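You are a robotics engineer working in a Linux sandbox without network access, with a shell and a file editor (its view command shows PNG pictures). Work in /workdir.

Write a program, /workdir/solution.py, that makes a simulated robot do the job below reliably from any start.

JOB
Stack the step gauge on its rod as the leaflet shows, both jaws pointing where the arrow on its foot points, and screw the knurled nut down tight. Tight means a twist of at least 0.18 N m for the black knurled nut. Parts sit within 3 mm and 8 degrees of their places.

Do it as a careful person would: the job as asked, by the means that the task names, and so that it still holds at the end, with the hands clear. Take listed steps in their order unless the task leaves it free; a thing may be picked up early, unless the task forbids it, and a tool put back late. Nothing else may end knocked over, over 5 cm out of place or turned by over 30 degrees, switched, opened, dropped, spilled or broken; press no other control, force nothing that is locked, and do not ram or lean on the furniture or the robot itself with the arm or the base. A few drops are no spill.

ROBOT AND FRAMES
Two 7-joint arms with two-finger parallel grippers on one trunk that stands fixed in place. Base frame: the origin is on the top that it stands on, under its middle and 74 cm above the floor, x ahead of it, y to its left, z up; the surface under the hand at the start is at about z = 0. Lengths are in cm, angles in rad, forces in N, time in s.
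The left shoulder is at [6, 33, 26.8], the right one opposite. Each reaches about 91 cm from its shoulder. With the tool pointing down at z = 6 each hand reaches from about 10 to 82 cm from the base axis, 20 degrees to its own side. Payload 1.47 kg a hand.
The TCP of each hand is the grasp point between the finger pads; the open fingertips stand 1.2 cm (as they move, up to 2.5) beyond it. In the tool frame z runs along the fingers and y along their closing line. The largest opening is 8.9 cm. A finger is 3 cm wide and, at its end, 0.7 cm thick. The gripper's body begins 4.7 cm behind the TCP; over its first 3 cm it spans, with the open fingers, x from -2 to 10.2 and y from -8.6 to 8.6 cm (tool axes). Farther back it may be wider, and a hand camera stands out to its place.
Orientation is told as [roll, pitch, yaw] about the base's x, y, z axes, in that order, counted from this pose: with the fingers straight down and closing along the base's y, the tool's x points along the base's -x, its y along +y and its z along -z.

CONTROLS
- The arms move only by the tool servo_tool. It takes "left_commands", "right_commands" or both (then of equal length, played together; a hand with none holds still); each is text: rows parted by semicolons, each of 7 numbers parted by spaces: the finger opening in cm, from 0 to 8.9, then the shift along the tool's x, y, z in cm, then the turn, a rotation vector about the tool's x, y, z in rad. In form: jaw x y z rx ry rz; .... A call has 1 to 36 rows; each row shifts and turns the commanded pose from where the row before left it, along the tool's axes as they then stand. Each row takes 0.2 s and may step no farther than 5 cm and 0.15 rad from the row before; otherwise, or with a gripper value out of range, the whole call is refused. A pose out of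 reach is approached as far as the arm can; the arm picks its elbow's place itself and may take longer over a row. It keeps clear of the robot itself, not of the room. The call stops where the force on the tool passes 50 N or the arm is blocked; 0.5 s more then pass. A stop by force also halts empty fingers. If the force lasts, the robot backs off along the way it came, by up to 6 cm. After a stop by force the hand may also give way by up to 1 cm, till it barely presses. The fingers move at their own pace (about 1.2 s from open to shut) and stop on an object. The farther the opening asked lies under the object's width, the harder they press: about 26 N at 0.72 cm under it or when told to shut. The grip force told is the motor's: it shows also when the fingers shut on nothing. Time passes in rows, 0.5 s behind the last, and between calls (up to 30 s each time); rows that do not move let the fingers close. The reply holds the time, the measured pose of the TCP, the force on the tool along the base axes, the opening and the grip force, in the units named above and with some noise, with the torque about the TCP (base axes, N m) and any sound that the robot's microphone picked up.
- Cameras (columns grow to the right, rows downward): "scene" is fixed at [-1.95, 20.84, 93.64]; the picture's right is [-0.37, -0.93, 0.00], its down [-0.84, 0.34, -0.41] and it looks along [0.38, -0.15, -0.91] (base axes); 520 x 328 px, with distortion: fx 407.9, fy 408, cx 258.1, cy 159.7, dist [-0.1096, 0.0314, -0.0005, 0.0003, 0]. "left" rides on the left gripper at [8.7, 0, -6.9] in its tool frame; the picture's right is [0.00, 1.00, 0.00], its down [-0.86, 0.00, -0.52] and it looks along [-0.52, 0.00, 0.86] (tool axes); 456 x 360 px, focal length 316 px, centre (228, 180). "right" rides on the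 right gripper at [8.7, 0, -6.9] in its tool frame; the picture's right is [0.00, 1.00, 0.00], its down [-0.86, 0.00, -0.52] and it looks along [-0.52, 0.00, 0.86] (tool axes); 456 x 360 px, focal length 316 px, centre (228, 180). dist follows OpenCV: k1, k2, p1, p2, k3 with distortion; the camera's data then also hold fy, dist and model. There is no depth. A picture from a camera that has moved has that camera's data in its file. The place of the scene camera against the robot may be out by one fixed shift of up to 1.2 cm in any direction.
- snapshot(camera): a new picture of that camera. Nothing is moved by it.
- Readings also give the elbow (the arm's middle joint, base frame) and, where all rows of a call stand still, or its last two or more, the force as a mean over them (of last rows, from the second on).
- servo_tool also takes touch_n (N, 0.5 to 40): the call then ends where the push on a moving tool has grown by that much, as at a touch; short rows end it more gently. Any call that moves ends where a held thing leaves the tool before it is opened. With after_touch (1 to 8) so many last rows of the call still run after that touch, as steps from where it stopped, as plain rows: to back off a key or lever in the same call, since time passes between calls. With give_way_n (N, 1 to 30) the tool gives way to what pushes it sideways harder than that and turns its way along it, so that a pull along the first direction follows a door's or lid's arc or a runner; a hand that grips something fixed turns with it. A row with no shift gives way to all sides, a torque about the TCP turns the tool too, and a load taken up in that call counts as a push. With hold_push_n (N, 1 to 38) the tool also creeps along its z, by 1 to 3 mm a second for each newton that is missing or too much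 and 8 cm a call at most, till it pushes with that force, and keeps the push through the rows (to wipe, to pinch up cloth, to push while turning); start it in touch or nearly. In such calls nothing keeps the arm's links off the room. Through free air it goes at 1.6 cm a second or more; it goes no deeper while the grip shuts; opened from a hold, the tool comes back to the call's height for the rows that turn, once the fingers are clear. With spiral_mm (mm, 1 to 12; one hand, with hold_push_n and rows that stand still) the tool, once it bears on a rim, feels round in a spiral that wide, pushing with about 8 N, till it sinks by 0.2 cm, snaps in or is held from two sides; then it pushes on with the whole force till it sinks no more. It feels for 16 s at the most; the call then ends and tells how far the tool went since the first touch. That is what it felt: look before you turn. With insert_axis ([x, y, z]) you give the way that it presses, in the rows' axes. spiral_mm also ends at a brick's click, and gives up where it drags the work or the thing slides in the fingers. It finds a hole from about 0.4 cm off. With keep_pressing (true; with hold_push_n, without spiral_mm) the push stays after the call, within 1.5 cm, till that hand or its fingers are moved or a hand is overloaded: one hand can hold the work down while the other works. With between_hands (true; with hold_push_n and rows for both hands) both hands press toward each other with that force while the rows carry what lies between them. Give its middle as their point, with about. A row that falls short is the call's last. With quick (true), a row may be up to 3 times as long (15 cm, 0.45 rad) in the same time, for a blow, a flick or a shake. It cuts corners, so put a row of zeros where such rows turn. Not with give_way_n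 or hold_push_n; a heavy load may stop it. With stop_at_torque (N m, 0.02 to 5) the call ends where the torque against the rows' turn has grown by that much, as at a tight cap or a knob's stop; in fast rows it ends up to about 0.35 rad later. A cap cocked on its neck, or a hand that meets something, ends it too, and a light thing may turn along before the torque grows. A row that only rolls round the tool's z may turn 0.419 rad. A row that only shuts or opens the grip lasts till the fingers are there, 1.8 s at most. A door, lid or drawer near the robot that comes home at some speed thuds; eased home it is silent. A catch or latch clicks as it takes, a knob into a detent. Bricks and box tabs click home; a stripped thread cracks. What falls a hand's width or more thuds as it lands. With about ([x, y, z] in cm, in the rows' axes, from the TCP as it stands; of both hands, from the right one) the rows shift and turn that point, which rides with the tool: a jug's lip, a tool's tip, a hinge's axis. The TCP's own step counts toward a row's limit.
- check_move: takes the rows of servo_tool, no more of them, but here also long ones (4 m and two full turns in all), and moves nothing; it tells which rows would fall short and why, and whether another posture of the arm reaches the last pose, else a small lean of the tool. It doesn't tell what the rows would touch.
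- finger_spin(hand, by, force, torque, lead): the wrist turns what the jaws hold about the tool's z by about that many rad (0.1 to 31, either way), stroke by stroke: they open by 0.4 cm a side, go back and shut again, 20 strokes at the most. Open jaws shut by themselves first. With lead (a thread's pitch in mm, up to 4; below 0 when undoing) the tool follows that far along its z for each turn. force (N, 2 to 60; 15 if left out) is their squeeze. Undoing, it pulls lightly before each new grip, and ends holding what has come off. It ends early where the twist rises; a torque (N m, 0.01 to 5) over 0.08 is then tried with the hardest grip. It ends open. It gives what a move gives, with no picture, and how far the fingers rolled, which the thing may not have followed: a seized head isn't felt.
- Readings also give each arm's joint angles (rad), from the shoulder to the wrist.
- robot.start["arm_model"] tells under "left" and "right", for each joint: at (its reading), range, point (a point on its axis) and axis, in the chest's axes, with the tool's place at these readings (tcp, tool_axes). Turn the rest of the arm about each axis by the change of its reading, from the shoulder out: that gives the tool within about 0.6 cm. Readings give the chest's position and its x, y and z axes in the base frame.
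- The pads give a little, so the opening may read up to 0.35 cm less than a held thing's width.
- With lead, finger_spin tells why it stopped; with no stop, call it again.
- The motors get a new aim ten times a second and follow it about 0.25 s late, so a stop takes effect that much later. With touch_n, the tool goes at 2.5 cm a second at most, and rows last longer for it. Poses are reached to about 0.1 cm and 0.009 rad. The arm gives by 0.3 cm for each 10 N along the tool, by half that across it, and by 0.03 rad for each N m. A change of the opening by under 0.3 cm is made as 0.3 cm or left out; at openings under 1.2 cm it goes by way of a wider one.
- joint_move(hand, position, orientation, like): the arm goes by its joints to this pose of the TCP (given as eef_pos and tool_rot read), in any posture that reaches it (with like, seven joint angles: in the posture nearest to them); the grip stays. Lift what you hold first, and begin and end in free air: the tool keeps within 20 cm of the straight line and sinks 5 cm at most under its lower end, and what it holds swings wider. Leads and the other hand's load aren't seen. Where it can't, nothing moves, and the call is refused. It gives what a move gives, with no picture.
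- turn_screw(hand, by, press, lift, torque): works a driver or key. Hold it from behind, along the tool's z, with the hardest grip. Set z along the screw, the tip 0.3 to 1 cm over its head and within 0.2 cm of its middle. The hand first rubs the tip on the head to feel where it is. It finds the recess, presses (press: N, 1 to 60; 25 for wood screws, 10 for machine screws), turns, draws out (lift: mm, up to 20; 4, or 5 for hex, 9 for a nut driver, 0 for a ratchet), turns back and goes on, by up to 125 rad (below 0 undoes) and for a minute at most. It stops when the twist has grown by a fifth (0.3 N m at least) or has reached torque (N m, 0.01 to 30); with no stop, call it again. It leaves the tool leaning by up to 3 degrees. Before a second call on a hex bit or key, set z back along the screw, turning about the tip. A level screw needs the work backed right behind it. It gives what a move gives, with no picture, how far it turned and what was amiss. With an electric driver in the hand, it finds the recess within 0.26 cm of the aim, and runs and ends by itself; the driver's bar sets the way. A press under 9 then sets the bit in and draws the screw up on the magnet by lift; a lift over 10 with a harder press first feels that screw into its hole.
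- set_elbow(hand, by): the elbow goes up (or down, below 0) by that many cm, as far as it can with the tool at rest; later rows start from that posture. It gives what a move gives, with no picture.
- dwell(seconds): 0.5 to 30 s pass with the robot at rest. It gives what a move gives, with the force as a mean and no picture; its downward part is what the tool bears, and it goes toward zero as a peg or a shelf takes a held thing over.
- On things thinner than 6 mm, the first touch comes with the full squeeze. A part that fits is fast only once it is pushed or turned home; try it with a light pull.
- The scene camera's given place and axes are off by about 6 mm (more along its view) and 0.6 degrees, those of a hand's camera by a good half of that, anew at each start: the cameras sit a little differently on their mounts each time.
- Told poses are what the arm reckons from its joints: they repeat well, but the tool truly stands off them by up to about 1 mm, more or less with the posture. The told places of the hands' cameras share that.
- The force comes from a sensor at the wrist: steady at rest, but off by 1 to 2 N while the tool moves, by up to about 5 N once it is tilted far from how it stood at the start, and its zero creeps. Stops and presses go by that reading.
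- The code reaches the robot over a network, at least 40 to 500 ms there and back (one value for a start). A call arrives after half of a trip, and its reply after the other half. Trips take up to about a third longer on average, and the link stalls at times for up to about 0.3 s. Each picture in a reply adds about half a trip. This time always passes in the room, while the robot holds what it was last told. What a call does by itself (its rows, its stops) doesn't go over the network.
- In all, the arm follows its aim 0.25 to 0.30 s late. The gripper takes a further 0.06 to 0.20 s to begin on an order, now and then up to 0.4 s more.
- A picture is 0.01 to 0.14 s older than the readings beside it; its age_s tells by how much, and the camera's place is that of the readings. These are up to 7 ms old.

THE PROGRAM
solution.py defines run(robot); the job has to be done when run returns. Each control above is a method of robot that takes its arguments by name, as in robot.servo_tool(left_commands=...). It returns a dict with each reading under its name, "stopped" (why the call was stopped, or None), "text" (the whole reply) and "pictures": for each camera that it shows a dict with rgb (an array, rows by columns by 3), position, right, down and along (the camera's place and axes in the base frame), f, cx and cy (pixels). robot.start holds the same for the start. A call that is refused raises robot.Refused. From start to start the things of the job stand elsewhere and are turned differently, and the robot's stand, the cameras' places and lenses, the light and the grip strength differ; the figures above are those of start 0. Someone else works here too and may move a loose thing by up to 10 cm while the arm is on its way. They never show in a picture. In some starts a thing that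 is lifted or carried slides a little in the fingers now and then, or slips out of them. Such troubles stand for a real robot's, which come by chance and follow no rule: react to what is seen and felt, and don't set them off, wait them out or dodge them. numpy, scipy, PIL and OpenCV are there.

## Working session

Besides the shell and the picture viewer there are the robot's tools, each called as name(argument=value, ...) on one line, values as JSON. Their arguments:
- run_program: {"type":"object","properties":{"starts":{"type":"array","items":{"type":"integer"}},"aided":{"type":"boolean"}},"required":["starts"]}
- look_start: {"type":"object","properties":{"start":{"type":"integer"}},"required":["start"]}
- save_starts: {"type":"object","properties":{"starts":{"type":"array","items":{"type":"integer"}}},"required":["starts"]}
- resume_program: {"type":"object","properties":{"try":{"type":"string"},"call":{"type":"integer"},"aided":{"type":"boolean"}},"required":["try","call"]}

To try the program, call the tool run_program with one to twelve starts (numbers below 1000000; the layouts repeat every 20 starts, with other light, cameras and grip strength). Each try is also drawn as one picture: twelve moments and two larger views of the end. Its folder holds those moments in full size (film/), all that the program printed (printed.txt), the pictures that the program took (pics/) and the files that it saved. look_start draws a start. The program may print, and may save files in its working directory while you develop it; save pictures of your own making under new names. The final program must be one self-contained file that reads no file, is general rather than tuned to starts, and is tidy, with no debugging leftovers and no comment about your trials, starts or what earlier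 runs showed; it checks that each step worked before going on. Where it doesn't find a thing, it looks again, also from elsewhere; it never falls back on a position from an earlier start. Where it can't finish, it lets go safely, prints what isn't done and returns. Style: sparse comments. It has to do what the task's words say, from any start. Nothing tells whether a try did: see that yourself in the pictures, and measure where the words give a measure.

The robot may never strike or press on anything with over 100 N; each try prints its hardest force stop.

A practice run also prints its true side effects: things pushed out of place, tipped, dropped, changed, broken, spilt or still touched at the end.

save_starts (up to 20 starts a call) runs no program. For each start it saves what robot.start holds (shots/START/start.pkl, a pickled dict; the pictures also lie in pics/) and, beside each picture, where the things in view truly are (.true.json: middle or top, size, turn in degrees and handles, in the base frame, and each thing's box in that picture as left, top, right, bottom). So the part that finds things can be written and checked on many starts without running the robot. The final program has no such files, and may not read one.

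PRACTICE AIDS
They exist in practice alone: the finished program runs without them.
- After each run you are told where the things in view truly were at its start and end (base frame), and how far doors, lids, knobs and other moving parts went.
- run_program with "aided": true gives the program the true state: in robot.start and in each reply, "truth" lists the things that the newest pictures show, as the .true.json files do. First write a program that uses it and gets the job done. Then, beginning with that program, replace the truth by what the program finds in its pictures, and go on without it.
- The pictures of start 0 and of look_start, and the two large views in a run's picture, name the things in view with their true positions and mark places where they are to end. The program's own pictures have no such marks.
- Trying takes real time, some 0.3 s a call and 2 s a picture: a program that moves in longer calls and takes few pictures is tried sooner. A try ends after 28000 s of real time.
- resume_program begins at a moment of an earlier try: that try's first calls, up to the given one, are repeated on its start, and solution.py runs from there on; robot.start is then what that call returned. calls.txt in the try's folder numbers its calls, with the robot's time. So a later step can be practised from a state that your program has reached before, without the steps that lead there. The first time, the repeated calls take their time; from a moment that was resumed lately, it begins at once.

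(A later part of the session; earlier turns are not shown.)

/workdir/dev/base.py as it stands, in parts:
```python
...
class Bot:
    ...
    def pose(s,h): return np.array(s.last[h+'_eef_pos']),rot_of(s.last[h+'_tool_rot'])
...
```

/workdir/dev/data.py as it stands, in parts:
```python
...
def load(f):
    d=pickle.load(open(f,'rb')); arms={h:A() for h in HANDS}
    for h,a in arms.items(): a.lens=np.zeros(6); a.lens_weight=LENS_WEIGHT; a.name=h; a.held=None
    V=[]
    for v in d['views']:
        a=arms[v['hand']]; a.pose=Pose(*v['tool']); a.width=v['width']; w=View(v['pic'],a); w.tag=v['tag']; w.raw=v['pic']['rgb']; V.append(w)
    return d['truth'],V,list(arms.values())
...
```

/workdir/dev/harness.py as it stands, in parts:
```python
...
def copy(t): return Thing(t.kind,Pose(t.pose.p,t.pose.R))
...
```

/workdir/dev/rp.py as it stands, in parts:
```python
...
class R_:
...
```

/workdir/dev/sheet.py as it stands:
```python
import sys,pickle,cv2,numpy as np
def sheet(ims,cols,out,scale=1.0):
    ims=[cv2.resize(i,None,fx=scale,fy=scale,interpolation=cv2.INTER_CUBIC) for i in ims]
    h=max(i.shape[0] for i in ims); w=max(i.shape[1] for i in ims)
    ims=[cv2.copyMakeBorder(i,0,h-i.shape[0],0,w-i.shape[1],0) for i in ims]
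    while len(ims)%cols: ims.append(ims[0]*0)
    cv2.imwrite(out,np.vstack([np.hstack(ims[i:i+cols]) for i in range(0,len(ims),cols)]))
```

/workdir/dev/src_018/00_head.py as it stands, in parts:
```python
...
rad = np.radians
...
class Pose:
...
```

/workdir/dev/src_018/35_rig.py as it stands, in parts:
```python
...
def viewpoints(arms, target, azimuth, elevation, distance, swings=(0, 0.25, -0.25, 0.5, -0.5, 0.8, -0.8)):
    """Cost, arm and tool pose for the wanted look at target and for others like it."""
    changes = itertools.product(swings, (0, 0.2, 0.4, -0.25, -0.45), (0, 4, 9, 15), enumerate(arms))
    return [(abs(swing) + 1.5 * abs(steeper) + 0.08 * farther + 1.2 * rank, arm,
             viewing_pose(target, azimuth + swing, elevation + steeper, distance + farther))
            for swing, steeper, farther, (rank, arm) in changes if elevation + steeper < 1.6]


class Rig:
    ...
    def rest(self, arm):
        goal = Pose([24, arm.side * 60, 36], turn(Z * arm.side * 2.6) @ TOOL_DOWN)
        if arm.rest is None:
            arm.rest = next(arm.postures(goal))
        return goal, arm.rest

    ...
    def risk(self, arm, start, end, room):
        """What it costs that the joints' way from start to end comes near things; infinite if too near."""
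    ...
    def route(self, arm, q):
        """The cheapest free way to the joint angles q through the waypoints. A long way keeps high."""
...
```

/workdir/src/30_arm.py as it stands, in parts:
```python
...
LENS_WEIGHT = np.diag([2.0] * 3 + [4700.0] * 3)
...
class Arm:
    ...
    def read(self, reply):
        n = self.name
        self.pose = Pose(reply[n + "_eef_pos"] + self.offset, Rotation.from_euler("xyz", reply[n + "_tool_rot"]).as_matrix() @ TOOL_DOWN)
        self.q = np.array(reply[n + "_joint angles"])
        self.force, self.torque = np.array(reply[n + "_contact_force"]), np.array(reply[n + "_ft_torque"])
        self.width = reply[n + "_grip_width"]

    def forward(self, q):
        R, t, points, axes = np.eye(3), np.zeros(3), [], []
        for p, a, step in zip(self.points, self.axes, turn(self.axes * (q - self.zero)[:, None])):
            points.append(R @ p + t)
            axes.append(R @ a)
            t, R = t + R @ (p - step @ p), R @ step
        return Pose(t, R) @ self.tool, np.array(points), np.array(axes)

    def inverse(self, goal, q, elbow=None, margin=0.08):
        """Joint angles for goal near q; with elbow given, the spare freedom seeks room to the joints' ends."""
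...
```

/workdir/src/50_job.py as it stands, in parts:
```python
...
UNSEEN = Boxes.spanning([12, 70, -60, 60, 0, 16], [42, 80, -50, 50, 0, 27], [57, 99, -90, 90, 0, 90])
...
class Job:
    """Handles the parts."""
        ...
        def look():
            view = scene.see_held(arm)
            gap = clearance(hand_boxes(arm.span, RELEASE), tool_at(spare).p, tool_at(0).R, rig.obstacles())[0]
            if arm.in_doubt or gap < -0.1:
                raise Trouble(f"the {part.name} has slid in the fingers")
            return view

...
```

```bash
cd /workdir; sed -n 291,560p src/50_job.py; cat runs/022_start240/log.txt | cut -c1-250; cat runs/022_start240/printed.txt
```

```text
    def mount(self, arm, tool):
        """Threads the held part on the rod and lowers it to its seat, with the tool turned about as given."""
        rig, scene, part, index = self.rig, self.scene, arm.held, self.scene.stacked
        spin = Pose(R=nearest_likeness(part, scene.seat(index).R.T @ tool.R @ arm.grasp.R))
        stop, spare = THREAD_START * (part is NUT), SHORTFALL * (part is not JAW)
        tip = ROD_TIP + part.height / 2 - scene.seat(index).p[2] - stop

        def tool_at(height):
            return (scene.seat(index) @ spin @ arm.grasp.inverse()).shifted((height + stop) * Z)

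        def look():
            view = scene.see_held(arm)
            gap = clearance(hand_boxes(arm.span, RELEASE), tool_at(spare).p, tool_at(0).R, rig.obstacles())[0]
            if arm.in_doubt or gap < -0.1:
                raise Trouble(f"the {part.name} has slid in the fingers")
            return view

        for height in (1.2, 0.7):
            scene.see_foot(look())
            rig.slide(arm, tool_at(tip + height), 0.5, touch_n=4)
        probe = Probe(rig, arm, tool_at, 3.2 if part is JAW else 4.5)
        with contextlib.suppress(Slipped):
            probe.find_bore(tip, look)
            probe.run_down()
            _log('seated %.2f' % probe.reached, probe.shift); _probe(rig, arm, scene)  #D
            if abs(probe.reached) > 0.5:
                raise Trouble(f"the {part.name} stops {probe.reached:.1f} cm off its seat")
        arm.held or _log('NOTE slipped at the rod')  #D
        above = tool_at(tip + ROD_RISE)
        self.release(arm, above)
        if not scene.sits(index, [rig.picture(arm)], above=stop):
            _log('NOTE regrip')  #D
            self.close_on(arm, tool_at(0), arm.span, part.name)
            self.release(arm, above)
        scene.stacked += 1
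        self.open_wide(arm)

    def drag(self, thing, target, shift):
        """Draws a part along with the shut fingertips on its top."""
        rig, arm = self.rig, target.arm
        rig.grip(arm, 0)
        rig.travel(arm, target.tool.shifted(target.rise), target.q)
        if rig.slide(arm, target.tool.shifted(0.6 * Z), 0.5, touch_n=4):
            rig.slide(arm, target.tool.shifted(-0.8 * Z), 0.07, touch_n=3)
        rig.slide(arm, arm.aim.shifted(shift), 0.3, hold_push_n=5, insert_axis=(-arm.aim.R[2]).tolist())
        rig.slide(arm, arm.aim.shifted(target.rise))
        self.open_wide(arm)
        thing.pose = thing.pose.shifted(shift)

    def planner(self, part, lies, but=None):
        return Planner(self.rig, part, self.scene.things(but), self.scene.seat(self.scene.stacked), lies)

    def fetch(self, part, lies, offered):
        """Picks the part up and returns the arm; where no hand can take it as it lies, draws it into the open."""
        thing = self.scene.locate(part)
        views = self.scene.inspect(thing)
        planner = self.planner(part, lies, thing)
        for grip, target in itertools.islice(planner.picks(thing, offered), 8):
            with contextlib.suppress(Unreachable):
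                _log('pick', part.name, target.arm.name, 'lean %.0f' % np.degrees(pitch(target.tool.R)), grip.p, grip.width, grip.span)  #D
                self.pick(thing, views, grip, target)
                return target.arm
        offered.clear()
        for target, shift in itertools.islice(planner.drags(thing), 6):
            with contextlib.suppress(Unreachable):
                _log('drag', target.arm.name, 'lean %.0f' % np.degrees(pitch(target.tool.R)), thing.middle, shift)  #D
                return self.drag(thing, target, shift)
        raise Trouble(f"no grip on the {part.name} was found")

    def carry(self, arm, lies, may_mount):
        self.scene.see_held(arm)
        for target in itertools.islice(self.planner(arm.held, lies).places(arm, may_mount and not arm.in_doubt), 12):
            with contextlib.suppress(Unreachable):
                _log('place', target.mounts, 'lean %.0f' % np.degrees(pitch(target.tool.R)), target.tool.p)  #D
                self.rig.travel(arm, target.tool.shifted(target.rise), target.q)
                return target
        raise Trouble(f"no place for the {arm.held.name} was found")

    def back_off(self):
        """Lifts a hand that is down at the rod or at the table, and opens a hand that has lost its part."""
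        foot = self.scene.foot
        for arm in self.rig.arms:
            height = ROD_TOP + 7 if foot and np.linalg.norm((arm.pose.p - foot.pose.p)[:2]) < 5 else 10
            if arm.pose.p[2] < height:
                self.rig.slide(arm, Pose([*arm.aim.p[:2], height], arm.aim.R), 0.5)
            if not arm.holding:
                arm.held = None
                self.open_wide(arm)

    def add(self, part):
        """Brings the next part onto the rod, by way of a free place where it has to be turned or gripped anew."""
        lies, offered, misfits, troubles = [], set(), 0, []
        for _ in range(14):
            try:
                if self.scene.stale:
                    self.scene.survey()
                arm = next((a for a in self.rig.arms if a.held), None) or self.fetch(part, lies, offered)
                if arm is None:
                    continue
                target = self.carry(arm, lies, misfits < 2)
                if target.mounts:
                    misfits += 1
                    return self.mount(arm, target.tool)
                self.lay(arm, target.tool)
                lies, misfits = lies + [round(self.scene.loose[-1].tilt / (np.pi / 2))], 0
                offered.clear()
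            except Trouble as trouble:
                _log('TROUBLE', trouble)  #D
                self.back_off()
                troubles.append(str(trouble))
                if isinstance(trouble, Lost) or troubles.count(str(trouble)) > 4:
                    raise
                empty = not any(a.held for a in self.rig.arms)
                self.scene.stale |= empty or isinstance(trouble, Missing)
                if empty:
                    lies, misfits = [], 0
        raise Trouble(f"the {part.name} could not be brought onto the rod")

    def over_nut(self, width):
        """Brings an open hand upright over the nut, with room for its wrist to roll both ways."""
        top = self.scene.seat(len(STACK) - 1).p + (fingertip(width) - 0.5) * Z
        options = []
        for arm, yaw in itertools.product(self.rig.arms, np.arange(12) * np.pi / 6):
            tool = Pose(top, turn(Z * yaw) @ TOOL_DOWN)
            q = self.rig.posture(arm, tool, hand_boxes(width, 1.5), 5 * Z, 2.0)
            if q is not None:
                room = self.rig.elbow_room(arm, q, hand_boxes(width), self.rig.obstacles(), self.rig.rest(self.rig.other(arm))[1])
                options.append((abs(q[6] + 1.2) + 0.05 * np.linalg.norm(top - arm.points[0]) - 0.3 * room, arm, tool, q))
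        for _, arm, tool, q in sorted(options, key=lambda option: option[0]):
            try:
                self.rig.grip(arm, width + 1.2)
                self.rig.travel(arm, tool.shifted(5 * Z), q)
                self.scene.see_foot(self.rig.picture(arm))
                return arm, Pose([*self.scene.foot.pose.p[:2], top[2]], tool.R)
            except Unreachable:
                continue
        raise Trouble("no hand gets over the nut")

    def screw(self):
        """Turns the nut down till it takes the torque, setting the hand true again after each call."""
        rig, width = self.rig, 2 * NUT.outline[0, 0]
        arm, tool = self.over_nut(width)
        self.close_on(arm, tool, width, NUT.name)
        for torque in TORQUES:
            rig.grip(arm, width + 1.2)
            rig.slide(arm, Pose(tool.p, turn(Z * (heading(arm.pose.R[:, 1]) - np.pi / 2)) @ TOOL_DOWN))
            stopped = rig.call("finger_spin", hand=arm.name, by=7.5, force=15, torque=torque, lead=1.0)["stopped"]
            arm.aim = arm.pose
            if stopped:
                break
        rig.grip(arm, width + 1.2)
        rig.slide(arm, arm.aim.shifted(6 * Z))
        self.open_wide(arm)
        if "torque asked" not in (stopped or ""):
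            raise Trouble(f"the nut is not tight: {stopped or 'it keeps turning'}")

    def tighten(self):
        for tries_left in (2, 1, 0):
            try:
                if self.scene.stale:
                    self.scene.survey()
                return self.screw()
            except Trouble as trouble:
                _log('TROUBLE', trouble)  #D
                self.back_off()
                self.scene.stale |= isinstance(trouble, Missing)
                if not tries_left:
                    raise

    def check(self):
        views = self.scene.foot_pictures(self.scene.arms_for(self.scene.foot.pose.p)[0])
        fit([self.scene.foot], views, (6, 4, 3, 2), hiders(self.scene.stack()))
        doubtful = [part.name for i, part in enumerate(STACK)
                    if not self.scene.sits(i, views, ways_of([X, Y, Z], [Z]) if part is NUT else FLAT)]
        if doubtful:
            raise Trouble("not seen to sit right: " + ", ".join(doubtful))

    def leave(self):
        """Sets down what a hand still holds and takes both hands away."""
        self.back_off()
        for arm in sorted(self.rig.arms, key=lambda arm: not arm.held):
            with contextlib.suppress(Trouble):
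                if arm.held:
                    self.lay(arm, self.carry(arm, [], False).tool)
            with contextlib.suppress(Trouble):
                if arm.held:
                    self.lay(arm, arm.aim)
            with contextlib.suppress(Trouble):
                self.rig.park(arm)


class Probe:
    """Feels the held part down the rod. Heights count from where it should stop; tool_at gives the tool's pose for them."""

    def __init__(self, rig, arm, tool_at, push):
        self.rig, self.arm, self.tool_at, self.push = rig, arm, tool_at, push
        self.shift, self.zero = np.zeros(3), rig.press(arm, arm.aim)

    @property
    def reached(self):
        return self.arm.pose.p[2] - self.tool_at(0).p[2]

    def force_at(self, height):
        force = self.rig.press(self.arm, self.tool_at(height).shifted(self.shift)) - self.zero
        self.arm.feel_held()
        return force

    def feel_down(self, height, lowest, patience=5, creep=np.inf):
        """Sinks in small steps, giving way sideways; tells whether it got to lowest or was borne before.

        A part that lets the hand sink by creep under load is swinging in the fingers."""
        level, stalled, free = np.inf, 0, self.reached
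        for _ in range(60):
            force = self.force_at(height)
            _log('  feel %.2f %.2f' % (height, self.reached), force, self.shift)  #D
            side, loaded = force * [1, 1, 0], force[2] > 1.6
            level, stalled = (level, stalled + 1) if loaded and self.reached > level - 0.05 else (self.reached, 0)
            free = free if loaded else self.reached
            if self.reached < max(lowest, free - creep) or stalled >= patience or self.reached > height + 0.7:
                break
            if np.linalg.norm(side) > 0.5:
                self.shift = self.shift + side / 70 + 0.02 * unit(side) * loaded
            height -= np.clip((self.push - force[2]) / 33, -0.1, 0.14)
        return self.reached < lowest

    def find_bore(self, tip, look):
        ahead = turn(Z * (heading(self.arm.aim.R[:, 1]) + np.pi / 2))
        height = tip + 0.4
        for offset in SEARCH:
            self.shift = ahead @ offset
            _log('search', offset)  #D
            if self.feel_down(height, max(tip - 1.0, 0.5), creep=0.45):
                return
            height = max(height - 0.1, self.reached + 0.2, tip + 0.1)
            self.force_at(height)
            look()
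        raise Trouble(f"the bore of the {self.arm.held.name} was not found")

    def run_down(self):
        while self.reached > 0.7:
            height = max(0.5, self.reached - 2.5)
            free = self.rig.slide(self.arm, self.tool_at(height).shifted(self.shift), 0.4, touch_n=2 * self.push)
            _log('down %.1f' % height, free, self.arm.force - self.zero, self.shift)  #D
            self.shift = self.shift + (self.arm.force - self.zero) * [1, 1, 0] / 70
            if not free and not self.feel_down(self.reached, self.reached - 0.6):
                return
        self.feel_down(self.reached - 0.1, -0.6, 2)


def run(robot):
    robot = Spy(robot)  #D
    job = Job(robot)
    try:
        for arm in job.rig.arms:
            job.rig.slide(arm, Pose([34, arm.pose.p[1], 38], arm.pose.R), 3)
        for part in STACK:
            job.add(part)
        job.tighten()
        job.check()
    except (Trouble, robot.Refused) as trouble:
        left = [part.name for part in STACK[job.scene.stacked:]]
        print("Not done:", trouble, *(["- still to be stacked:", ", ".join(left)] if left else []))
        _log('NOTE', trouble)  #D
    job.leave()
    _log('END', job.scene.stacked, _tm.process_time())  #D
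  #1 2s servo l [33.95, 34.8, 38.03] [0.0, -0.005, 0.0] F [-0.2, 0.1, 0.1] T [0.0, -0.02, 0.0] w 8.88 0.1   
  #2 4s servo r [33.92, -6.37, 37.97] [0.002, -0.002, 0.0] F [0.0, 0.0, -0.1] T [0.01, 0.0, 0.0] w 8.88 0.1   
  #3 8s joint r [41.23, -36.98, 37.14] [-0.003, 0.0, -1.302] F [0.1, -0.3, 0.4] T [0.04, 0.02, 0.01] w 8.88 0.1   dq 0.01
  #4 11s joint r [23.99, -60.03, 35.99] [0.003, 0.0, -2.597] F [0.3, -0.2, 0.2] T [0.03, 0.05, 0.01] w 8.88 0.1   dq 0.06
TROUBLE the foot, the leaflet and the boards were not all found
  #5 26s servo l [34.0, 34.78, 38.0] [0.0, 0.0, 0.0] F [0.0, 0.0, -0.1] T [0.0, 0.0, -0.01] w 8.88 0.0   
  #6 27s servo r [23.99, -60.03, 36.0] [0.003, 0.0, -2.597] F [0.3, -0.2, 0.2] T [0.04, 0.04, 0.0] w 8.88 0.0   
  #7 31s joint r [23.99, -60.03, 36.0] [0.003, 0.0, -2.597] F [0.2, -0.2, 0.1] T [0.04, 0.03, 0.01] w 8.88 0.1   dq 0.06
TROUBLE the foot, the leaflet and the boards were not all found
  #8 50s servo l [34.0, 34.78, 38.0] [0.0, 0.0, 0.0] F [0.1, 0.0, -0.2] T [0.01, 0.02, -0.02] w 8.88 0.0   
  #9 50s servo r [23.99, -60.03, 36.0] [0.003, 0.0, -2.597] F [0.3, -0.3, 0.0] T [0.06, 0.04, 0.01] w 8.88 0.1   
  #10 54s joint r [23.99, -60.03, 36.0] [0.003, 0.0, -2.597] F [0.2, -0.2, -0.1] T [0.04, 0.03, 0.0] w 8.88 0.0   dq 0.06
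TROUBLE the foot, the leaflet and the boards were not all found
  #11 71s servo l [34.0, 34.78, 38.0] [0.0, 0.0, 0.0] F [0.2, -0.1, -0.2] T [0.02, 0.04, -0.01] w 8.88 0.2   
  #12 72s servo r [23.99, -60.03, 36.0] [0.003, 0.0, -2.597] F [0.4, -0.2, -0.2] T [0.04, 0.05, 0.0] w 8.88 0.1   
  #13 76s joint r [23.99, -60.03, 36.0] [0.003, 0.0, -2.597] F [0.4, -0.3, -0.2] T [0.05, 0.06, 0.0] w 8.88 0.0   dq 0.06
TROUBLE the foot, the leaflet and the boards were not all found
  #14 92s servo l [34.0, 34.78, 38.0] [0.0, 0.0, 0.0] F [-0.1, 0.1, -0.2] T [-0.01, -0.01, -0.01] w 8.88 0.0   
  #15 93s servo r [23.99, -60.03, 36.0] [0.003, 0.0, -2.597] F [0.4, -0.4, -0.2] T [0.07, 0.06, 0.0] w 8.88 0.0   
  #16 97s joint r [23.99, -60.03, 36.0] [0.003, 0.0, -2.597] F [0.5, -0.5, -0.3] T [0.09, 0.07, 0.0] w 8.88 0.0   dq 0.06
TROUBLE the foot, the leaflet and the boards were not all found
  #17 112s servo l [34.0, 34.78, 38.0] [0.0, 0.0, 0.0] F [0.0, -0.1, -0.2] T [0.03, 0.01, -0.01] w 8.88 0.0   
  #18 113s servo r [23.99, -60.03, 36.0] [0.003, 0.0, -2.597] F [0.5, -0.2, -0.1] T [0.03, 0.08, 0.0] w 8.88 0.1   
NOTE the foot, the leaflet and the boards were not all found
  #19 114s servo l [34.0, 34.78, 38.0] [0.0, 0.0, 0.0] F [0.1, 0.2, -0.3] T [-0.03, 0.02, -0.01] w 8.88 0.0   
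  #20 114s servo r [23.99, -60.03, 36.0] [0.003, 0.0, -2.597] F [0.6, -0.3, -0.3] T [0.05, 0.09, 0.0] w 8.88 0.2   
  #21 116s joint r [23.99, -60.03, 36.0] [0.003, 0.0, -2.597] F [0.6, -0.2, -0.1] T [0.04, 0.09, 0.0] w 8.88 0.0   dq 0.06
END 0 95.486093934
Not done: the foot, the leaflet and the boards were not all found - still to be stacked: 30 mm steel block, jaw, 20 mm ceramic block, 10 mm carbide block, jaw, 15 mm steel block, collar, nut
```

```bash
cd /workdir; cat dev/load.py; cat dev/rp.py; cat dev/spy.py | head -120; cat runs/022_start240/calls.txt | head -8; ls shots | head -50
```

```text
import glob,pickle,time,sys,re
sys.path.insert(0,'/workdir/dev')
for f in sorted(glob.glob('/workdir/src/*.py')): exec(compile(open(f).read(),f,'exec'))
np.set_printoptions(precision=2,suppress=True,linewidth=200)
from sheet import sheet
exec(open('/workdir/dev/data.py').read())
import json,os
KN={k.name:k for k in (FOOT,BOARD,LEAFLET,BENCH,*STACK)}
class Run:
    def __init__(s,name):
        s.d=glob.glob('/workdir/runs/'+name+'*')[0]; s.log=open(s.d+'/log.txt').read()
        s.ns=[int(m) for m in re.findall(r'#(\d+) snapshot',s.log)]
        s.fs=[f for f in sorted(glob.glob(s.d+'/pics/*.png'),key=lambda f:int(f.split('/')[-1].split('_')[0])) if not f.split('/')[-1].startswith('000')]
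        w=pickle.load(open(s.d+'/world.pkl','rb')) if os.path.exists(s.d+'/world.pkl') else dict(things=[],start=None)
        s.start=w['start']; s.things=[Thing(KN[n],Pose(p,R)) for n,p,R in w['things']]; s.meta={}
        if os.path.exists(s.d+'/views.pkl'):
            f=open(s.d+'/views.pkl','rb')
            try:
                while 1: m=pickle.load(f); s.meta[m['n']]=m
            except EOFError: pass
        s.arms={h:A() for h in HANDS}
        for h,a in s.arms.items(): a.name=h; a.lens=np.zeros(6); a.lens_weight=LENS_WEIGHT
    def world(s,n): return [Thing(KN[k],Pose(p,R)) for k,p,R in s.meta[n]['things']]
    def view(s,n):
        f=s.fs[s.ns.index(n)]; j=json.load(open(f[:-3]+'json')); j['rgb']=cv2.imread(f)[...,::-1].copy()
        a=s.arms['left' if 'left' in f.split('/')[-1] else 'right']; m=s.meta.get(n)
        if m:
            a.pose=Pose(*m['tool']); a.width=m['width']; a.lens=m['lens']; a.held=m['held'] and KN[m['held']]; a.span=m['span']; a.grasp=m['grasp'] and Pose(*m['grasp'])
        else:
            a.pose=Pose(j['position'],np.array([j[k] for k in ('right','down','along')]).T)@Pose(CAMERA_AT,CAMERA_AXES).inverse(); a.width=8.87; a.held=None
        v=View(j,a); v.raw=j['rgb']; v.n=n
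        v.truth=json.load(open(f[:-3]+'true.json'))['things'] if os.path.exists(f[:-3]+'true.json') else m and m['truth']
        return v
class R_:
    class Refused(Exception): pass
def sim(run,n):
    """a Job at snapshot n whose moves are only computed"""
    r=R_(); r.start=run.start; job=Job(r); sc=job.scene; rig=job.rig; m=run.meta[n]; W=run.world(n)
    sc.fixtures=W[:5]; sc.foot=W[0]; sc.stacked=m['done']; sc.loose=W[5+m['done']:]; sc.stale=False
    for a,q in zip(rig.arms,m['q']): a.q=q; a.pose=a.aim=a.forward(q)[0]
    def jump(arm,goal,q): arm.pose=arm.aim=goal; arm.q=q; rig.parked.discard(arm)
    rig.jump=jump; rig.picture=lambda a:1
    return job,sc,rig
def last_snap(run,n): return max(k for k in run.meta if k<=n)
def _log(*a): pass
_cmp=lambda *a,**k:None
import pickle as _pk, time as _tm, builtins as _bi, traceback as _tb
_logf=open('log.txt','w',buffering=1)
def _log(*a): _bi.print(*a,file=_logf)
np.set_printoptions(precision=2,suppress=True,linewidth=220,legacy='1.25')
_S={}
class Spy:
    def __init__(s,r): s.r=r; s.n=0; s.Refused=r.Refused; s.start=r.start; s.last=r.start; s.truth=r.start.get('truth'); _S['spy']=s
    def __getattr__(s,name):
        f=getattr(s.r,name)
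        def g(**k):
            h=k.get('hand') or k.get('camera') or ('left' if 'left_commands' in k else 'right' if 'right_commands' in k else _S.get('h','right')); _S['h']=h
            try: r=f(**k)
            except s.r.Refused as e:
                _log('  REFUSED',name,h,e,{a:np.round(b,3).tolist() for a,b in k.items() if a in('position','like')},'from',s.last[h+'_joint angles']); raise
            s.n+=1
            if name=='snapshot': _log('  #%d snapshot %s'%(s.n,h))
            elif 'time_s' in r:
                s.last=r
                _log('  #%d %.0fs %s %s'%(s.n,r['time_s'],name[:5],h[0]),r[h+'_eef_pos'],r[h+'_tool_rot'],'F',r[h+'_contact_force'],'T',r[h+'_ft_torque'],'w',r[h+'_grip_width'],r[h+'_grasp_force'],r['stopped'] or '',
                     {a:b for a,b in r.items() if not a.startswith(('left_','right_','chest','left joints','right joints')) and a not in('time_s','stopped','text','pictures','truth')} or '',
                     ('dq %.2f'%np.abs(np.array(k['like'])-r[h+'_joint angles']).max()) if 'like' in k else '')
            if r.get('truth'):
                names={t['name'] for t in r['truth']}
                s.truth=[t for t in (s.truth or []) if t['name'] not in names or ('jaw' in t['name'] and sum('jaw' in u['name'] for u in r['truth'])<2 and all(np.linalg.norm(np.subtract(t['centre'],u['centre']))>.05 for u in r['truth']))]+r['truth']
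            return r
        return g
def _truth(kind,p):
    w={'30':'tall','20':'white','15':'short','10':'carbide'}.get(kind.name[:2],kind.name)
    c=[t for t in (_S['spy'].truth or []) if w in t['name']]
    return min(c,key=lambda t:np.linalg.norm(p-t['centre'])) if c else None
def _cmp(tag,t,*more,frame=np.eye(3)):
    p=t.pose([0,0,7.3]) if t.kind is FOOT else t.middle
    g=_truth(t.kind,p)
    if g is None: return _log(tag,t.kind.name[:7],p,'t%.0f'%np.degrees(t.tilt) if t.kind is not FOOT else '','score %.1f %.2f'%(t.score,t.share),*more)
    _log(tag,t.kind.name[:7],'err',(p-g['centre'])@frame,('t%.1f/%.1f'%(np.degrees(t.tilt),g['tilt'])) if t.kind is not FOOT else 'yaw %.2f t%.1f'%((np.degrees(heading(t.pose.R[:,0]))-g['yaw']+180)%360-180,g['tilt']),'score %.1f %.2f'%(t.score,t.share),*more)
_vi=View.__init__
_vf=open('views.pkl','wb')
def _vi2(s,p,a):
    _vi(s,p,a); j=_S['job']
    _pk.dump(dict(n=_S['spy'].n,tool=(a.pose.p,a.pose.R),q=[b.q for b in j.rig.arms],width=a.width,lens=a.lens,held=a.held and a.held.name,span=a.span,grasp=a.grasp and (a.grasp.p,a.grasp.R),done=j.stacked,truth=_S['spy'].truth,things=[(t.kind.name,t.pose.p,t.pose.R) for t in j.things()]),_vf); _vf.flush()
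_ji=Scene.__init__
def _ji2(s,r): _S['job']=s; _ji(s,r)
Scene.__init__=_ji2
View.__init__=_vi2
def _probe(rig,arm,job):
    _S['spy'].truth and rig.picture(arm)
    g=_truth(arm.held,arm.pose.p); f=_truth(FOOT,arm.pose.p)
    if g: _log('probe F',arm.force,'T',arm.torque,'part-foot',np.subtract(g['centre'],f['centre'])-[0,0,-7.3]-job.foot.pose.R@(arm.held.middle),'tilt',g['tilt'],'foot',f['centre'],f['yaw'],f['tilt'])
def _world(job):
    st={k:v for k,v in _S['spy'].start.items() if k not in('pictures',)}
    if not _S.get('w'): _pk.dump(dict(start=st,things=[(t.kind.name,t.pose.p,t.pose.R) for t in job.things()]),open('world.pkl','wb'))
    _S['w']=1
1 2.2 s servo_tool
2 3.6 s servo_tool
3 8.3 s joint_move
4 10.7 s joint_move
5 26.3 s servo_tool
6 27.1 s servo_tool
7 31.3 s joint_move
8 49.5 s servo_tool
0
1
10
11
12
13
14
15
16
17
18
19
2
3
4
5
6
7
8
9
```

save_starts(starts=[240])

```text
shots/240: start.pkl, pics/000_scene.true.json, pics/000_right.true.json, pics/000_left.true.json
```

```bash
cd /workdir; export OMP_NUM_THREADS=1 OPENBLAS_NUM_THREADS=1; cat > /tmp/t240.py <<'E'
exec(open('dev/load.py').read())
exec(open('dev/rp.py').read())
import glob
for d in sorted(glob.glob('shots/*'),key=lambda s:int(s.split('/')[1])):
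    st=pickle.load(open(d+'/start.pkl','rb'))
    print(d, st['left_eef_pos'], st['left_joint angles'], st['right_eef_pos'], st['right_joint angles'])
st=pickle.load(open('shots/240/start.pkl','rb'))
r=R_(); r.start=st
job=Job(r); rig=job.rig
for arm in rig.arms:
    goal=Pose([34,arm.pose.p[1],38],arm.pose.R)
    arm.q=arm.inverse(goal,arm.q,margin=0); arm.pose=arm.aim=goal
    print(arm.name,arm.q, arm.low, arm.high)
L,R=rig.arms
R.q=rig.rest(R)[1]
print(rig.rest(L)[1])
print(rig.risk(L,L.q,rig.rest(L)[1],UNSEEN))
print(rig.route(L,rig.rest(L)[1]))
E
python3 /tmp/t240.py
```

```text
shots/0 [36.26, 28.83, 31.28] [1.216, -0.892, -0.703, 2.297, -0.524, 1.593, -2.429] [37.35, -11.82, 30.89] [0.899, -0.356, -0.257, 2.152, -0.091, 1.335, -2.463]
shots/1 [42.89, 46.03, 33.09] [-0.517, -0.302, 0.15, 2.051, 0.045, 1.389, 2.759] [38.76, -5.31, 31.04] [0.637, -0.169, 0.063, 1.986, 0.005, 1.326, -2.443]
shots/2 [41.73, 20.02, 26.04] [0.66, -0.335, -0.278, 2.272, -0.098, 1.196, -2.709] [36.04, -15.11, 35.11] [1.019, -0.471, -0.368, 2.101, -0.162, 1.484, -2.44]
shots/3 [42.67, 18.02, 30.81] [0.684, -0.293, -0.257, 2.1, -0.075, 1.326, -2.686] [36.49, -14.24, 32.89] [1.066, -0.454, -0.407, 2.147, -0.176, 1.419, -2.416]
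shots/4 [49.33, 37.52, 25.49] [1.457, -0.705, -1.248, 2.058, -0.675, 1.396, -2.702] [46.31, -0.73, 33.51] [0.454, 0.134, 0.243, 1.576, -0.033, 1.435, -2.442]
shots/5 [46.24, 24.87, 31.12] [1.23, -0.394, -0.866, 2.039, -0.302, 1.375, -2.677] [36.68, -13.7, 33.12] [1.068, -0.436, -0.403, 2.129, -0.168, 1.421, -2.414]
shots/6 [40.92, 35.48, 27.52] [1.183, -0.85, -0.911, 2.272, -0.634, 1.501, -2.606] [38.6, -6.55, 35.27] [0.661, -0.197, 0.019, 1.894, 0.003, 1.443, -2.463]
shots/7 [35.86, 15.64, 35.49] [1.072, -0.496, -0.407, 2.1, -0.19, 1.503, -2.421] [36.31, -14.56, 35.36] [1.021, -0.449, -0.365, 2.08, -0.154, 1.487, -2.44]
shots/8 [36.45, 14.23, 32.71] [1.072, -0.457, -0.41, 2.154, -0.178, 1.414, -2.414] [36.52, -14.15, 32.39] [1.077, -0.456, -0.415, 2.161, -0.182, 1.403, -2.41]
shots/9 [38.9, 25.06, 28.43] [1.389, -0.82, -0.831, 2.293, -0.576, 1.489, -2.34] [38.37, -7.5, 34.16] [0.709, -0.225, -0.037, 1.951, -0.009, 1.415, -2.468]
shots/10 [38.71, 25.37, 34.62] [1.326, -0.742, -0.728, 2.126, -0.468, 1.613, -2.417] [38.95, -4.01, 30.62] [0.656, -0.138, 0.061, 1.965, 0.009, 1.312, -2.426]
shots/11 [37.98, 26.39, 33.9] [1.119, -0.695, -0.628, 2.183, -0.387, 1.552, -2.525] [37.02, -12.77, 32.92] [1.082, -0.407, -0.407, 2.114, -0.161, 1.408, -2.41]
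shots/12 [37.45, 11.52, 30.9] [1.056, -0.365, -0.384, 2.143, -0.138, 1.34, -2.416] [38.3, -25.88, 34.88] [1.3, -0.752, -0.712, 2.131, -0.461, 1.621, -2.429]
shots/13 [43.05, 17.0, 29.14] [0.688, -0.262, -0.25, 2.122, -0.066, 1.274, -2.676] [35.92, -15.71, 31.58] [1.072, -0.508, -0.428, 2.217, -0.208, 1.398, -2.41]
shots/14 [38.91, -4.32, 28.16] [0.651, 0.066, 0.202, 1.81, -0.014, 1.265, -2.283] [40.42, -44.95, 34.9] [-1.087, -0.478, 0.574, 2.063, 0.253, 1.491, 2.557]
shots/15 [37.9, 9.88, 30.24] [0.86, -0.295, -0.202, 2.124, -0.061, 1.309, -2.461] [36.05, -15.21, 35.35] [1.018, -0.473, -0.367, 2.098, -0.164, 1.489, -2.436]
shots/16 [38.47, 7.35, 28.57] [0.81, -0.218, -0.127, 2.103, -0.03, 1.255, -2.447] [38.5, -25.68, 35.0] [1.304, -0.742, -0.714, 2.122, -0.457, 1.62, -2.428]
shots/17 [35.84, 15.66, 32.94] [1.077, -0.508, -0.422, 2.178, -0.202, 1.436, -2.414] [44.67, -12.12, 28.92] [0.742, -0.136, -0.232, 2.009, -0.033, 1.265, -2.62]
shots/18 [40.27, 35.08, 26.77] [-0.974, -0.646, 0.73, 2.34, 0.422, 1.337, 2.681] [52.76, -8.31, 35.84] [0.03, 0.215, 0.538, 1.433, -0.11, 1.522, -2.58]
shots/19 [45.66, 7.12, 25.3] [0.501, -0.002, 0.079, 1.969, 0.002, 1.175, -2.566] [38.03, -26.39, 32.48] [1.264, -0.78, -0.717, 2.217, -0.48, 1.566, -2.431]
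shots/240 [48.25, 34.77, 25.95] [-1.611, 0.833, 1.955, 2.08, -0.759, 1.484, -2.559] [38.65, -6.34, 28.82] [0.648, -0.192, 0.033, 2.073, 0.007, 1.26, -2.463]
left [-1.97  0.97  2.52  2.12 -0.53  1.85 -2.51] [-3.05 -2.02 -3.05 -0.05 -3.05 -1.66 -3.05] [3.05 2.06 3.05 3.16 3.05 3.11 3.05]
right [ 0.68 -0.3   0.07  1.91  0.02  1.53 -2.4 ] [-3.05 -2.02 -3.05 -0.05 -3.05 -1.66 -3.05] [3.05 2.06 3.05 3.16 3.05 3.11 3.05]
[-0.98 -0.51 -0.    2.14 -0.    1.51 -1.52]
infTraceback (most recent call last):
  File "/tmp/t240.py", line 18, in <module>
    print(rig.route(L,rig.rest(L)[1]))
          ~~~~~~~~~^^^^^^^^^^^^^^^^^^
  File "/workdir/src/35_rig.py", line 126, in route
    raise Unreachable(f"no free way for the {arm.name} arm")
Unreachable: no free way for the left arm
```

View /workdir/runs/022_start240/film.png

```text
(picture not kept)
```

save_starts(starts=[1000,1001,1002,1003,1004,1005,1006,1007,1008,1009,1010,1011,1012,1013,1014,1015,1016,1017,1018,1019])

```text
shots/1000: start.pkl, pics/000_scene.true.json, pics/000_right.true.json, pics/000_left.true.json
shots/1001: start.pkl, pics/000_scene.true.json, pics/000_right.true.json, pics/000_left.true.json
shots/1002: start.pkl, pics/000_scene.true.json, pics/000_right.true.json, pics/000_left.true.json
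shots/1003: start.pkl, pics/000_scene.true.json, pics/000_right.true.json, pics/000_left.true.json
shots/1004: start.pkl, pics/000_scene.true.json, pics/000_right.true.json, pics/000_left.true.json
shots/1005: start.pkl, pics/000_scene.true.json, pics/000_right.true.json, pics/000_left.true.json
shots/1006: start.pkl, pics/000_scene.true.json, pics/000_right.true.json, pics/000_left.true.json
shots/1007: start.pkl, pics/000_scene.true.json, pics/000_right.true.json, pics/000_left.true.json
shots/1008: start.pkl, pics/000_scene.true.json, pics/000_right.true.json, pics/000_left.true.json
shots/1009: start.pkl, pics/000_scene.true.json, pics/000_right.true.json, pics/000_left.true.json
shots/1010: start.pkl, pics/000_scene.true.json, pics/000_right.true.json, pics/000_left.true.json
shots/1011: start.pkl, pics/000_scene.true.json, pics/000_right.true.json, pics/000_left.true.json
shots/1012: start.pkl, pics/000_scene.true.json, pics/000_right.true.json, pics/000_left.true.json
shots/1013: start.pkl, pics/000_scene.true.json, pics/000_right.true.json, pics/000_left.true.json
shots/1014: start.pkl, pics/000_scene.true.json, pics/000_right.true.json, pics/000_left.true.json
shots/1015: start.pkl, pics/000_scene.true.json, pics/000_right.true.json, pics/000_left.true.json
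shots/1016: start.pkl, pics/000_scene.true.json, pics/000_right.true.json, pics/000_left.true.json
shots/1017: start.pkl, pics/000_scene.true.json, pics/000_right.true.json, pics/000_left.true.json
shots/1018: start.pkl, pics/000_scene.true.json, pics/000_right.true.json, pics/000_left.true.json
shots/1019: start.pkl, pics/000_scene.true.json, pics/000_right.true.json, pics/000_left.true.json
```

save_starts(starts=[1020,1021,1022,1023,1024,1025,1026,1027,1028,1029,1030,1031,1032,1033,1034,1035,1036,1037,1038,1039])

```text
shots/1020: start.pkl, pics/000_scene.true.json, pics/000_right.true.json, pics/000_left.true.json
shots/1021: start.pkl, pics/000_scene.true.json, pics/000_right.true.json, pics/000_left.true.json
shots/1022: start.pkl, pics/000_scene.true.json, pics/000_right.true.json, pics/000_left.true.json
shots/1023: start.pkl, pics/000_scene.true.json, pics/000_right.true.json, pics/000_left.true.json
shots/1024: start.pkl, pics/000_scene.true.json, pics/000_right.true.json, pics/000_left.true.json
shots/1025: start.pkl, pics/000_scene.true.json, pics/000_right.true.json, pics/000_left.true.json
shots/1026: start.pkl, pics/000_scene.true.json, pics/000_right.true.json, pics/000_left.true.json
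shots/1027: start.pkl, pics/000_scene.true.json, pics/000_right.true.json, pics/000_left.true.json
shots/1028: start.pkl, pics/000_scene.true.json, pics/000_right.true.json, pics/000_left.true.json
shots/1029: start.pkl, pics/000_scene.true.json, pics/000_right.true.json, pics/000_left.true.json
shots/1030: start.pkl, pics/000_scene.true.json, pics/000_right.true.json, pics/000_left.true.json
shots/1031: start.pkl, pics/000_scene.true.json, pics/000_right.true.json, pics/000_left.true.json
shots/1032: start.pkl, pics/000_scene.true.json, pics/000_right.true.json, pics/000_left.true.json
shots/1033: start.pkl, pics/000_scene.true.json, pics/000_right.true.json, pics/000_left.true.json
shots/1034: start.pkl, pics/000_scene.true.json, pics/000_right.true.json, pics/000_left.true.json
shots/1035: start.pkl, pics/000_scene.true.json, pics/000_right.true.json, pics/000_left.true.json
shots/1036: start.pkl, pics/000_scene.true.json, pics/000_right.true.json, pics/000_left.true.json
shots/1037: start.pkl, pics/000_scene.true.json, pics/000_right.true.json, pics/000_left.true.json
shots/1038: start.pkl, pics/000_scene.true.json, pics/000_right.true.json, pics/000_left.true.json
shots/1039: start.pkl, pics/000_scene.true.json, pics/000_right.true.json, pics/000_left.true.json
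```

save_starts(starts=[1040,1041,1042,1043,1044,1045,1046,1047,1048,1049,1050,1051,1052,1053,1054,1055,1056,1057,1058,1059])

```text
shots/1040: start.pkl, pics/000_scene.true.json, pics/000_right.true.json, pics/000_left.true.json
shots/1041: start.pkl, pics/000_scene.true.json, pics/000_right.true.json, pics/000_left.true.json
shots/1042: start.pkl, pics/000_scene.true.json, pics/000_right.true.json, pics/000_left.true.json
shots/1043: start.pkl, pics/000_scene.true.json, pics/000_right.true.json, pics/000_left.true.json
shots/1044: start.pkl, pics/000_scene.true.json, pics/000_right.true.json, pics/000_left.true.json
shots/1045: start.pkl, pics/000_scene.true.json, pics/000_right.true.json, pics/000_left.true.json
shots/1046: start.pkl, pics/000_scene.true.json, pics/000_right.true.json, pics/000_left.true.json
shots/1047: start.pkl, pics/000_scene.true.json, pics/000_right.true.json, pics/000_left.true.json
shots/1048: start.pkl, pics/000_scene.true.json, pics/000_right.true.json, pics/000_left.true.json
shots/1049: start.pkl, pics/000_scene.true.json, pics/000_right.true.json, pics/000_left.true.json
shots/1050: start.pkl, pics/000_scene.true.json, pics/000_right.true.json, pics/000_left.true.json
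shots/1051: start.pkl, pics/000_scene.true.json, pics/000_right.true.json, pics/000_left.true.json
shots/1052: start.pkl, pics/000_scene.true.json, pics/000_right.true.json, pics/000_left.true.json
shots/1053: start.pkl, pics/000_scene.true.json, pics/000_right.true.json, pics/000_left.true.json
shots/1054: start.pkl, pics/000_scene.true.json, pics/000_right.true.json, pics/000_left.true.json
shots/1055: start.pkl, pics/000_scene.true.json, pics/000_right.true.json, pics/000_left.true.json
shots/1056: start.pkl, pics/000_scene.true.json, pics/000_right.true.json, pics/000_left.true.json
shots/1057: start.pkl, pics/000_scene.true.json, pics/000_right.true.json, pics/000_left.true.json
shots/1058: start.pkl, pics/000_scene.true.json, pics/000_right.true.json, pics/000_left.true.json
shots/1059: start.pkl, pics/000_scene.true.json, pics/000_right.true.json, pics/000_left.true.json
```

save_starts(starts=[1060,1061,1062,1063,1064,1065,1066,1067,1068,1069,1070,1071,1072,1073,1074,1075,1076,1077,1078,1079])

```text
shots/1060: start.pkl, pics/000_scene.true.json, pics/000_right.true.json, pics/000_left.true.json
shots/1061: start.pkl, pics/000_scene.true.json, pics/000_right.true.json, pics/000_left.true.json
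shots/1062: start.pkl, pics/000_scene.true.json, pics/000_right.true.json, pics/000_left.true.json
shots/1063: start.pkl, pics/000_scene.true.json, pics/000_right.true.json, pics/000_left.true.json
shots/1064: start.pkl, pics/000_scene.true.json, pics/000_right.true.json, pics/000_left.true.json
shots/1065: start.pkl, pics/000_scene.true.json, pics/000_right.true.json, pics/000_left.true.json
shots/1066: start.pkl, pics/000_scene.true.json, pics/000_right.true.json, pics/000_left.true.json
shots/1067: start.pkl, pics/000_scene.true.json, pics/000_right.true.json, pics/000_left.true.json
shots/1068: start.pkl, pics/000_scene.true.json, pics/000_right.true.json, pics/000_left.true.json
shots/1069: start.pkl, pics/000_scene.true.json, pics/000_right.true.json, pics/000_left.true.json
shots/1070: start.pkl, pics/000_scene.true.json, pics/000_right.true.json, pics/000_left.true.json
shots/1071: start.pkl, pics/000_scene.true.json, pics/000_right.true.json, pics/000_left.true.json
shots/1072: start.pkl, pics/000_scene.true.json, pics/000_right.true.json, pics/000_left.true.json
shots/1073: start.pkl, pics/000_scene.true.json, pics/000_right.true.json, pics/000_left.true.json
shots/1074: start.pkl, pics/000_scene.true.json, pics/000_right.true.json, pics/000_left.true.json
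shots/1075: start.pkl, pics/000_scene.true.json, pics/000_right.true.json, pics/000_left.true.json
shots/1076: start.pkl, pics/000_scene.true.json, pics/000_right.true.json, pics/000_left.true.json
shots/1077: start.pkl, pics/000_scene.true.json, pics/000_right.true.json, pics/000_left.true.json
shots/1078: start.pkl, pics/000_scene.true.json, pics/000_right.true.json, pics/000_left.true.json
shots/1079: start.pkl, pics/000_scene.true.json, pics/000_right.true.json, pics/000_left.true.json
```

save_starts(starts=[1080,1081,1082,1083,1084,1085,1086,1087,1088,1089,1090,1091,1092,1093,1094,1095,1096,1097,1098,1099])

```text
shots/1080: start.pkl, pics/000_scene.true.json, pics/000_right.true.json, pics/000_left.true.json
shots/1081: start.pkl, pics/000_scene.true.json, pics/000_right.true.json, pics/000_left.true.json
shots/1082: start.pkl, pics/000_scene.true.json, pics/000_right.true.json, pics/000_left.true.json
shots/1083: start.pkl, pics/000_scene.true.json, pics/000_right.true.json, pics/000_left.true.json
shots/1084: start.pkl, pics/000_scene.true.json, pics/000_right.true.json, pics/000_left.true.json
shots/1085: start.pkl, pics/000_scene.true.json, pics/000_right.true.json, pics/000_left.true.json
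shots/1086: start.pkl, pics/000_scene.true.json, pics/000_right.true.json, pics/000_left.true.json
shots/1087: start.pkl, pics/000_scene.true.json, pics/000_right.true.json, pics/000_left.true.json
shots/1088: start.pkl, pics/000_scene.true.json, pics/000_right.true.json, pics/000_left.true.json
shots/1089: start.pkl, pics/000_scene.true.json, pics/000_right.true.json, pics/000_left.true.json
shots/1090: start.pkl, pics/000_scene.true.json, pics/000_right.true.json, pics/000_left.true.json
shots/1091: start.pkl, pics/000_scene.true.json, pics/000_right.true.json, pics/000_left.true.json
shots/1092: start.pkl, pics/000_scene.true.json, pics/000_right.true.json, pics/000_left.true.json
shots/1093: start.pkl, pics/000_scene.true.json, pics/000_right.true.json, pics/000_left.true.json
shots/1094: start.pkl, pics/000_scene.true.json, pics/000_right.true.json, pics/000_left.true.json
shots/1095: start.pkl, pics/000_scene.true.json, pics/000_right.true.json, pics/000_left.true.json
shots/1096: start.pkl, pics/000_scene.true.json, pics/000_right.true.json, pics/000_left.true.json
shots/1097: start.pkl, pics/000_scene.true.json, pics/000_right.true.json, pics/000_left.true.json
shots/1098: start.pkl, pics/000_scene.true.json, pics/000_right.true.json, pics/000_left.true.json
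shots/1099: start.pkl, pics/000_scene.true.json, pics/000_right.true.json, pics/000_left.true.json
```

```bash
cd /workdir; export OMP_NUM_THREADS=1 OPENBLAS_NUM_THREADS=1; cat > /tmp/tq.py <<'E'
import glob,pickle,numpy as np
np.set_printoptions(precision=2,suppress=True,linewidth=200)
P=[]
for d in sorted(glob.glob('shots/*'),key=lambda s:int(s.split('/')[1])):
    st=pickle.load(open(d+'/start.pkl','rb'))
    for h in ('left','right'):
        q=np.array(st[h+'_joint angles']); p=st[h+'_eef_pos']; P.append([*p[:1],p[1]*(1 if h=='left' else -1),p[2]])
        if abs(q[2])>1.1 or q[1]>0.3 or abs(q[4])>0.8 or np.abs(st[h+'_tool_rot']).max()>.05: print(d,h,p,st[h+'_tool_rot'],q)
P=np.array(P); print(P.min(0),P.max(0))
E
python3 /tmp/tq.py
```

```text
shots/4 left [49.33, 37.52, 25.49] [0.0, 0.0, 0.0] [ 1.46 -0.7  -1.25  2.06 -0.68  1.4  -2.7 ]
shots/240 left [48.25, 34.77, 25.95] [0.0, 0.0, 0.0] [-1.61  0.83  1.96  2.08 -0.76  1.48 -2.56]
shots/1009 right [56.14, -5.54, 26.03] [0.0, 0.0, 0.0] [ 0.07  0.37  0.53  1.52 -0.19  1.3  -2.52]
shots/1021 right [52.53, 1.75, 28.8] [0.0, 0.0, 0.0] [ 0.39  0.38  0.32  1.39 -0.12  1.39 -2.43]
shots/1033 right [56.66, -33.24, 25.32] [0.0, 0.0, 0.0] [ 1.9  -0.69 -1.54  1.79 -0.7   1.42 -2.65]
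[23.68 -6.34 23.15] [56.66 68.97 36.24]
```

```bash
cd /workdir; export OMP_NUM_THREADS=1 OPENBLAS_NUM_THREADS=1; cat > dev/t_open.py <<'E'
exec(open('dev/load.py').read())
exec(open('dev/rp.py').read())
camera_offset=lambda v:(np.zeros(6),LENS_WEIGHT)
View=lambda p,a:None
def twin(q):
    t=q.copy(); t[0]-=np.sign(q[0])*np.pi; t[1]=-q[1]; t[2]-=np.sign(q[2])*np.pi; return t
def test(d,tw,verbose=False):
    st=pickle.load(open(d+'/start.pkl','rb'))
    r=R_(); r.start=st
    job=Job(r); rig=job.rig; n=[0]; low=[99]
    for arm in rig.arms:
        if tw:
            t=twin(arm.q)
            if (np.abs(t)<3.0).all(): arm.q=t
    def slide(arm,goal,step=1.5,**k):
        for p in np.linspace(arm.pose.p,goal.p,12):
            q=arm.inverse(Pose(p,goal.R),arm.q,margin=0)
            if q is None: print('  slide short',arm.name,p); return False
            arm.q=q; arm.pose=arm.aim=Pose(p,goal.R)
        return True
    def jump(arm,goal,q):
        for s in np.linspace(arm.q,q,9): low[0]=min(low[0],arm.forward(s)[0].p[2])
        if verbose: print('   ',arm.name,goal.p,q)
        arm.pose=arm.aim=goal; arm.q=q; rig.parked.discard(arm); n[0]+=1
    rig.jump=jump; rig.slide=slide; rig.picture=lambda a:1
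    if hasattr(job,'begin'): job.begin()
    else:
        for arm in rig.arms: rig.slide(arm, Pose([34, arm.pose.p[1], 38], arm.pose.R), 3)
    got=[]
    for arm in rig.arms[::-1]:
        got.append(rig.look(viewpoints([arm], np.array([34, arm.side * 16, 0]), 0.0, rad(78), 52)))
    return got,n[0],round(low[0],1)
if __name__=='__main__':
    ds=sorted(glob.glob('shots/*'),key=lambda s:int(s.split('/')[1])); tw=int(sys.argv[1])
    if len(sys.argv)>2:
        for a in sys.argv[2:]: print(test('shots/'+a,tw,True))
    else:
        N=[]
        for d in ds:
            g=test(d,tw); N.append(g[1:])
            if None in g[0] or g[2]<25: print(d,g,flush=True)
        print(np.array(N).max(0),np.array(N).min(0),np.array(N).mean(0))
E
time (python3 dev/t_open.py 0 > /tmp/o0 & timeout 400 python3 dev/t_open.py 1 > /tmp/o1; wait); cat /tmp/o0; head -30 /tmp/o1
```

```text
shots/240 ([None, None], 2, np.float64(36.0))
[ 5. 36.] [ 2. 36.] [ 4.23 36.  ]
shots/0 ([None, None], 0, 99)
shots/1 ([1, 1], 6, np.float64(21.0))
shots/2 ([None, None], 0, 99)
shots/3 ([None, None], 0, 99)
shots/4 ([None, None], 0, 99)
shots/5 ([None, None], 0, 99)
shots/6 ([None, None], 2, np.float64(36.0))
shots/7 ([None, None], 0, 99)
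shots/8 ([None, None], 0, 99)
shots/9 ([None, None], 2, np.float64(36.0))
shots/10 ([None, None], 2, np.float64(36.0))
shots/11 ([None, None], 0, 99)
shots/12 ([None, None], 0, 99)
shots/13 ([None, None], 0, 99)
shots/14 ([None, None], 0, 99)
shots/15 ([None, None], 0, 99)
shots/16 ([None, None], 2, np.float64(36.0))
shots/17 ([None, None], 0, 99)
shots/18 ([None, None], 2, np.float64(36.0))
shots/19 ([None, None], 2, np.float64(36.0))
shots/1000 ([None, None], 2, np.float64(36.0))
shots/1001 ([None, None], 1, np.float64(36.0))
shots/1002 ([None, None], 0, 99)
shots/1003 ([None, None], 0, 99)
shots/1004 ([None, None], 0, 99)
shots/1005 ([None, None], 4, np.float64(23.3))
shots/1006 ([None, None], 2, np.float64(36.0))
shots/1007 ([None, None], 0, 99)
shots/1008 ([None, None], 0, 99)
shots/1009 ([None, None], 2, np.float64(36.0))
real	6m40.010s
user	6m55.141s
sys	0m1.830s
```

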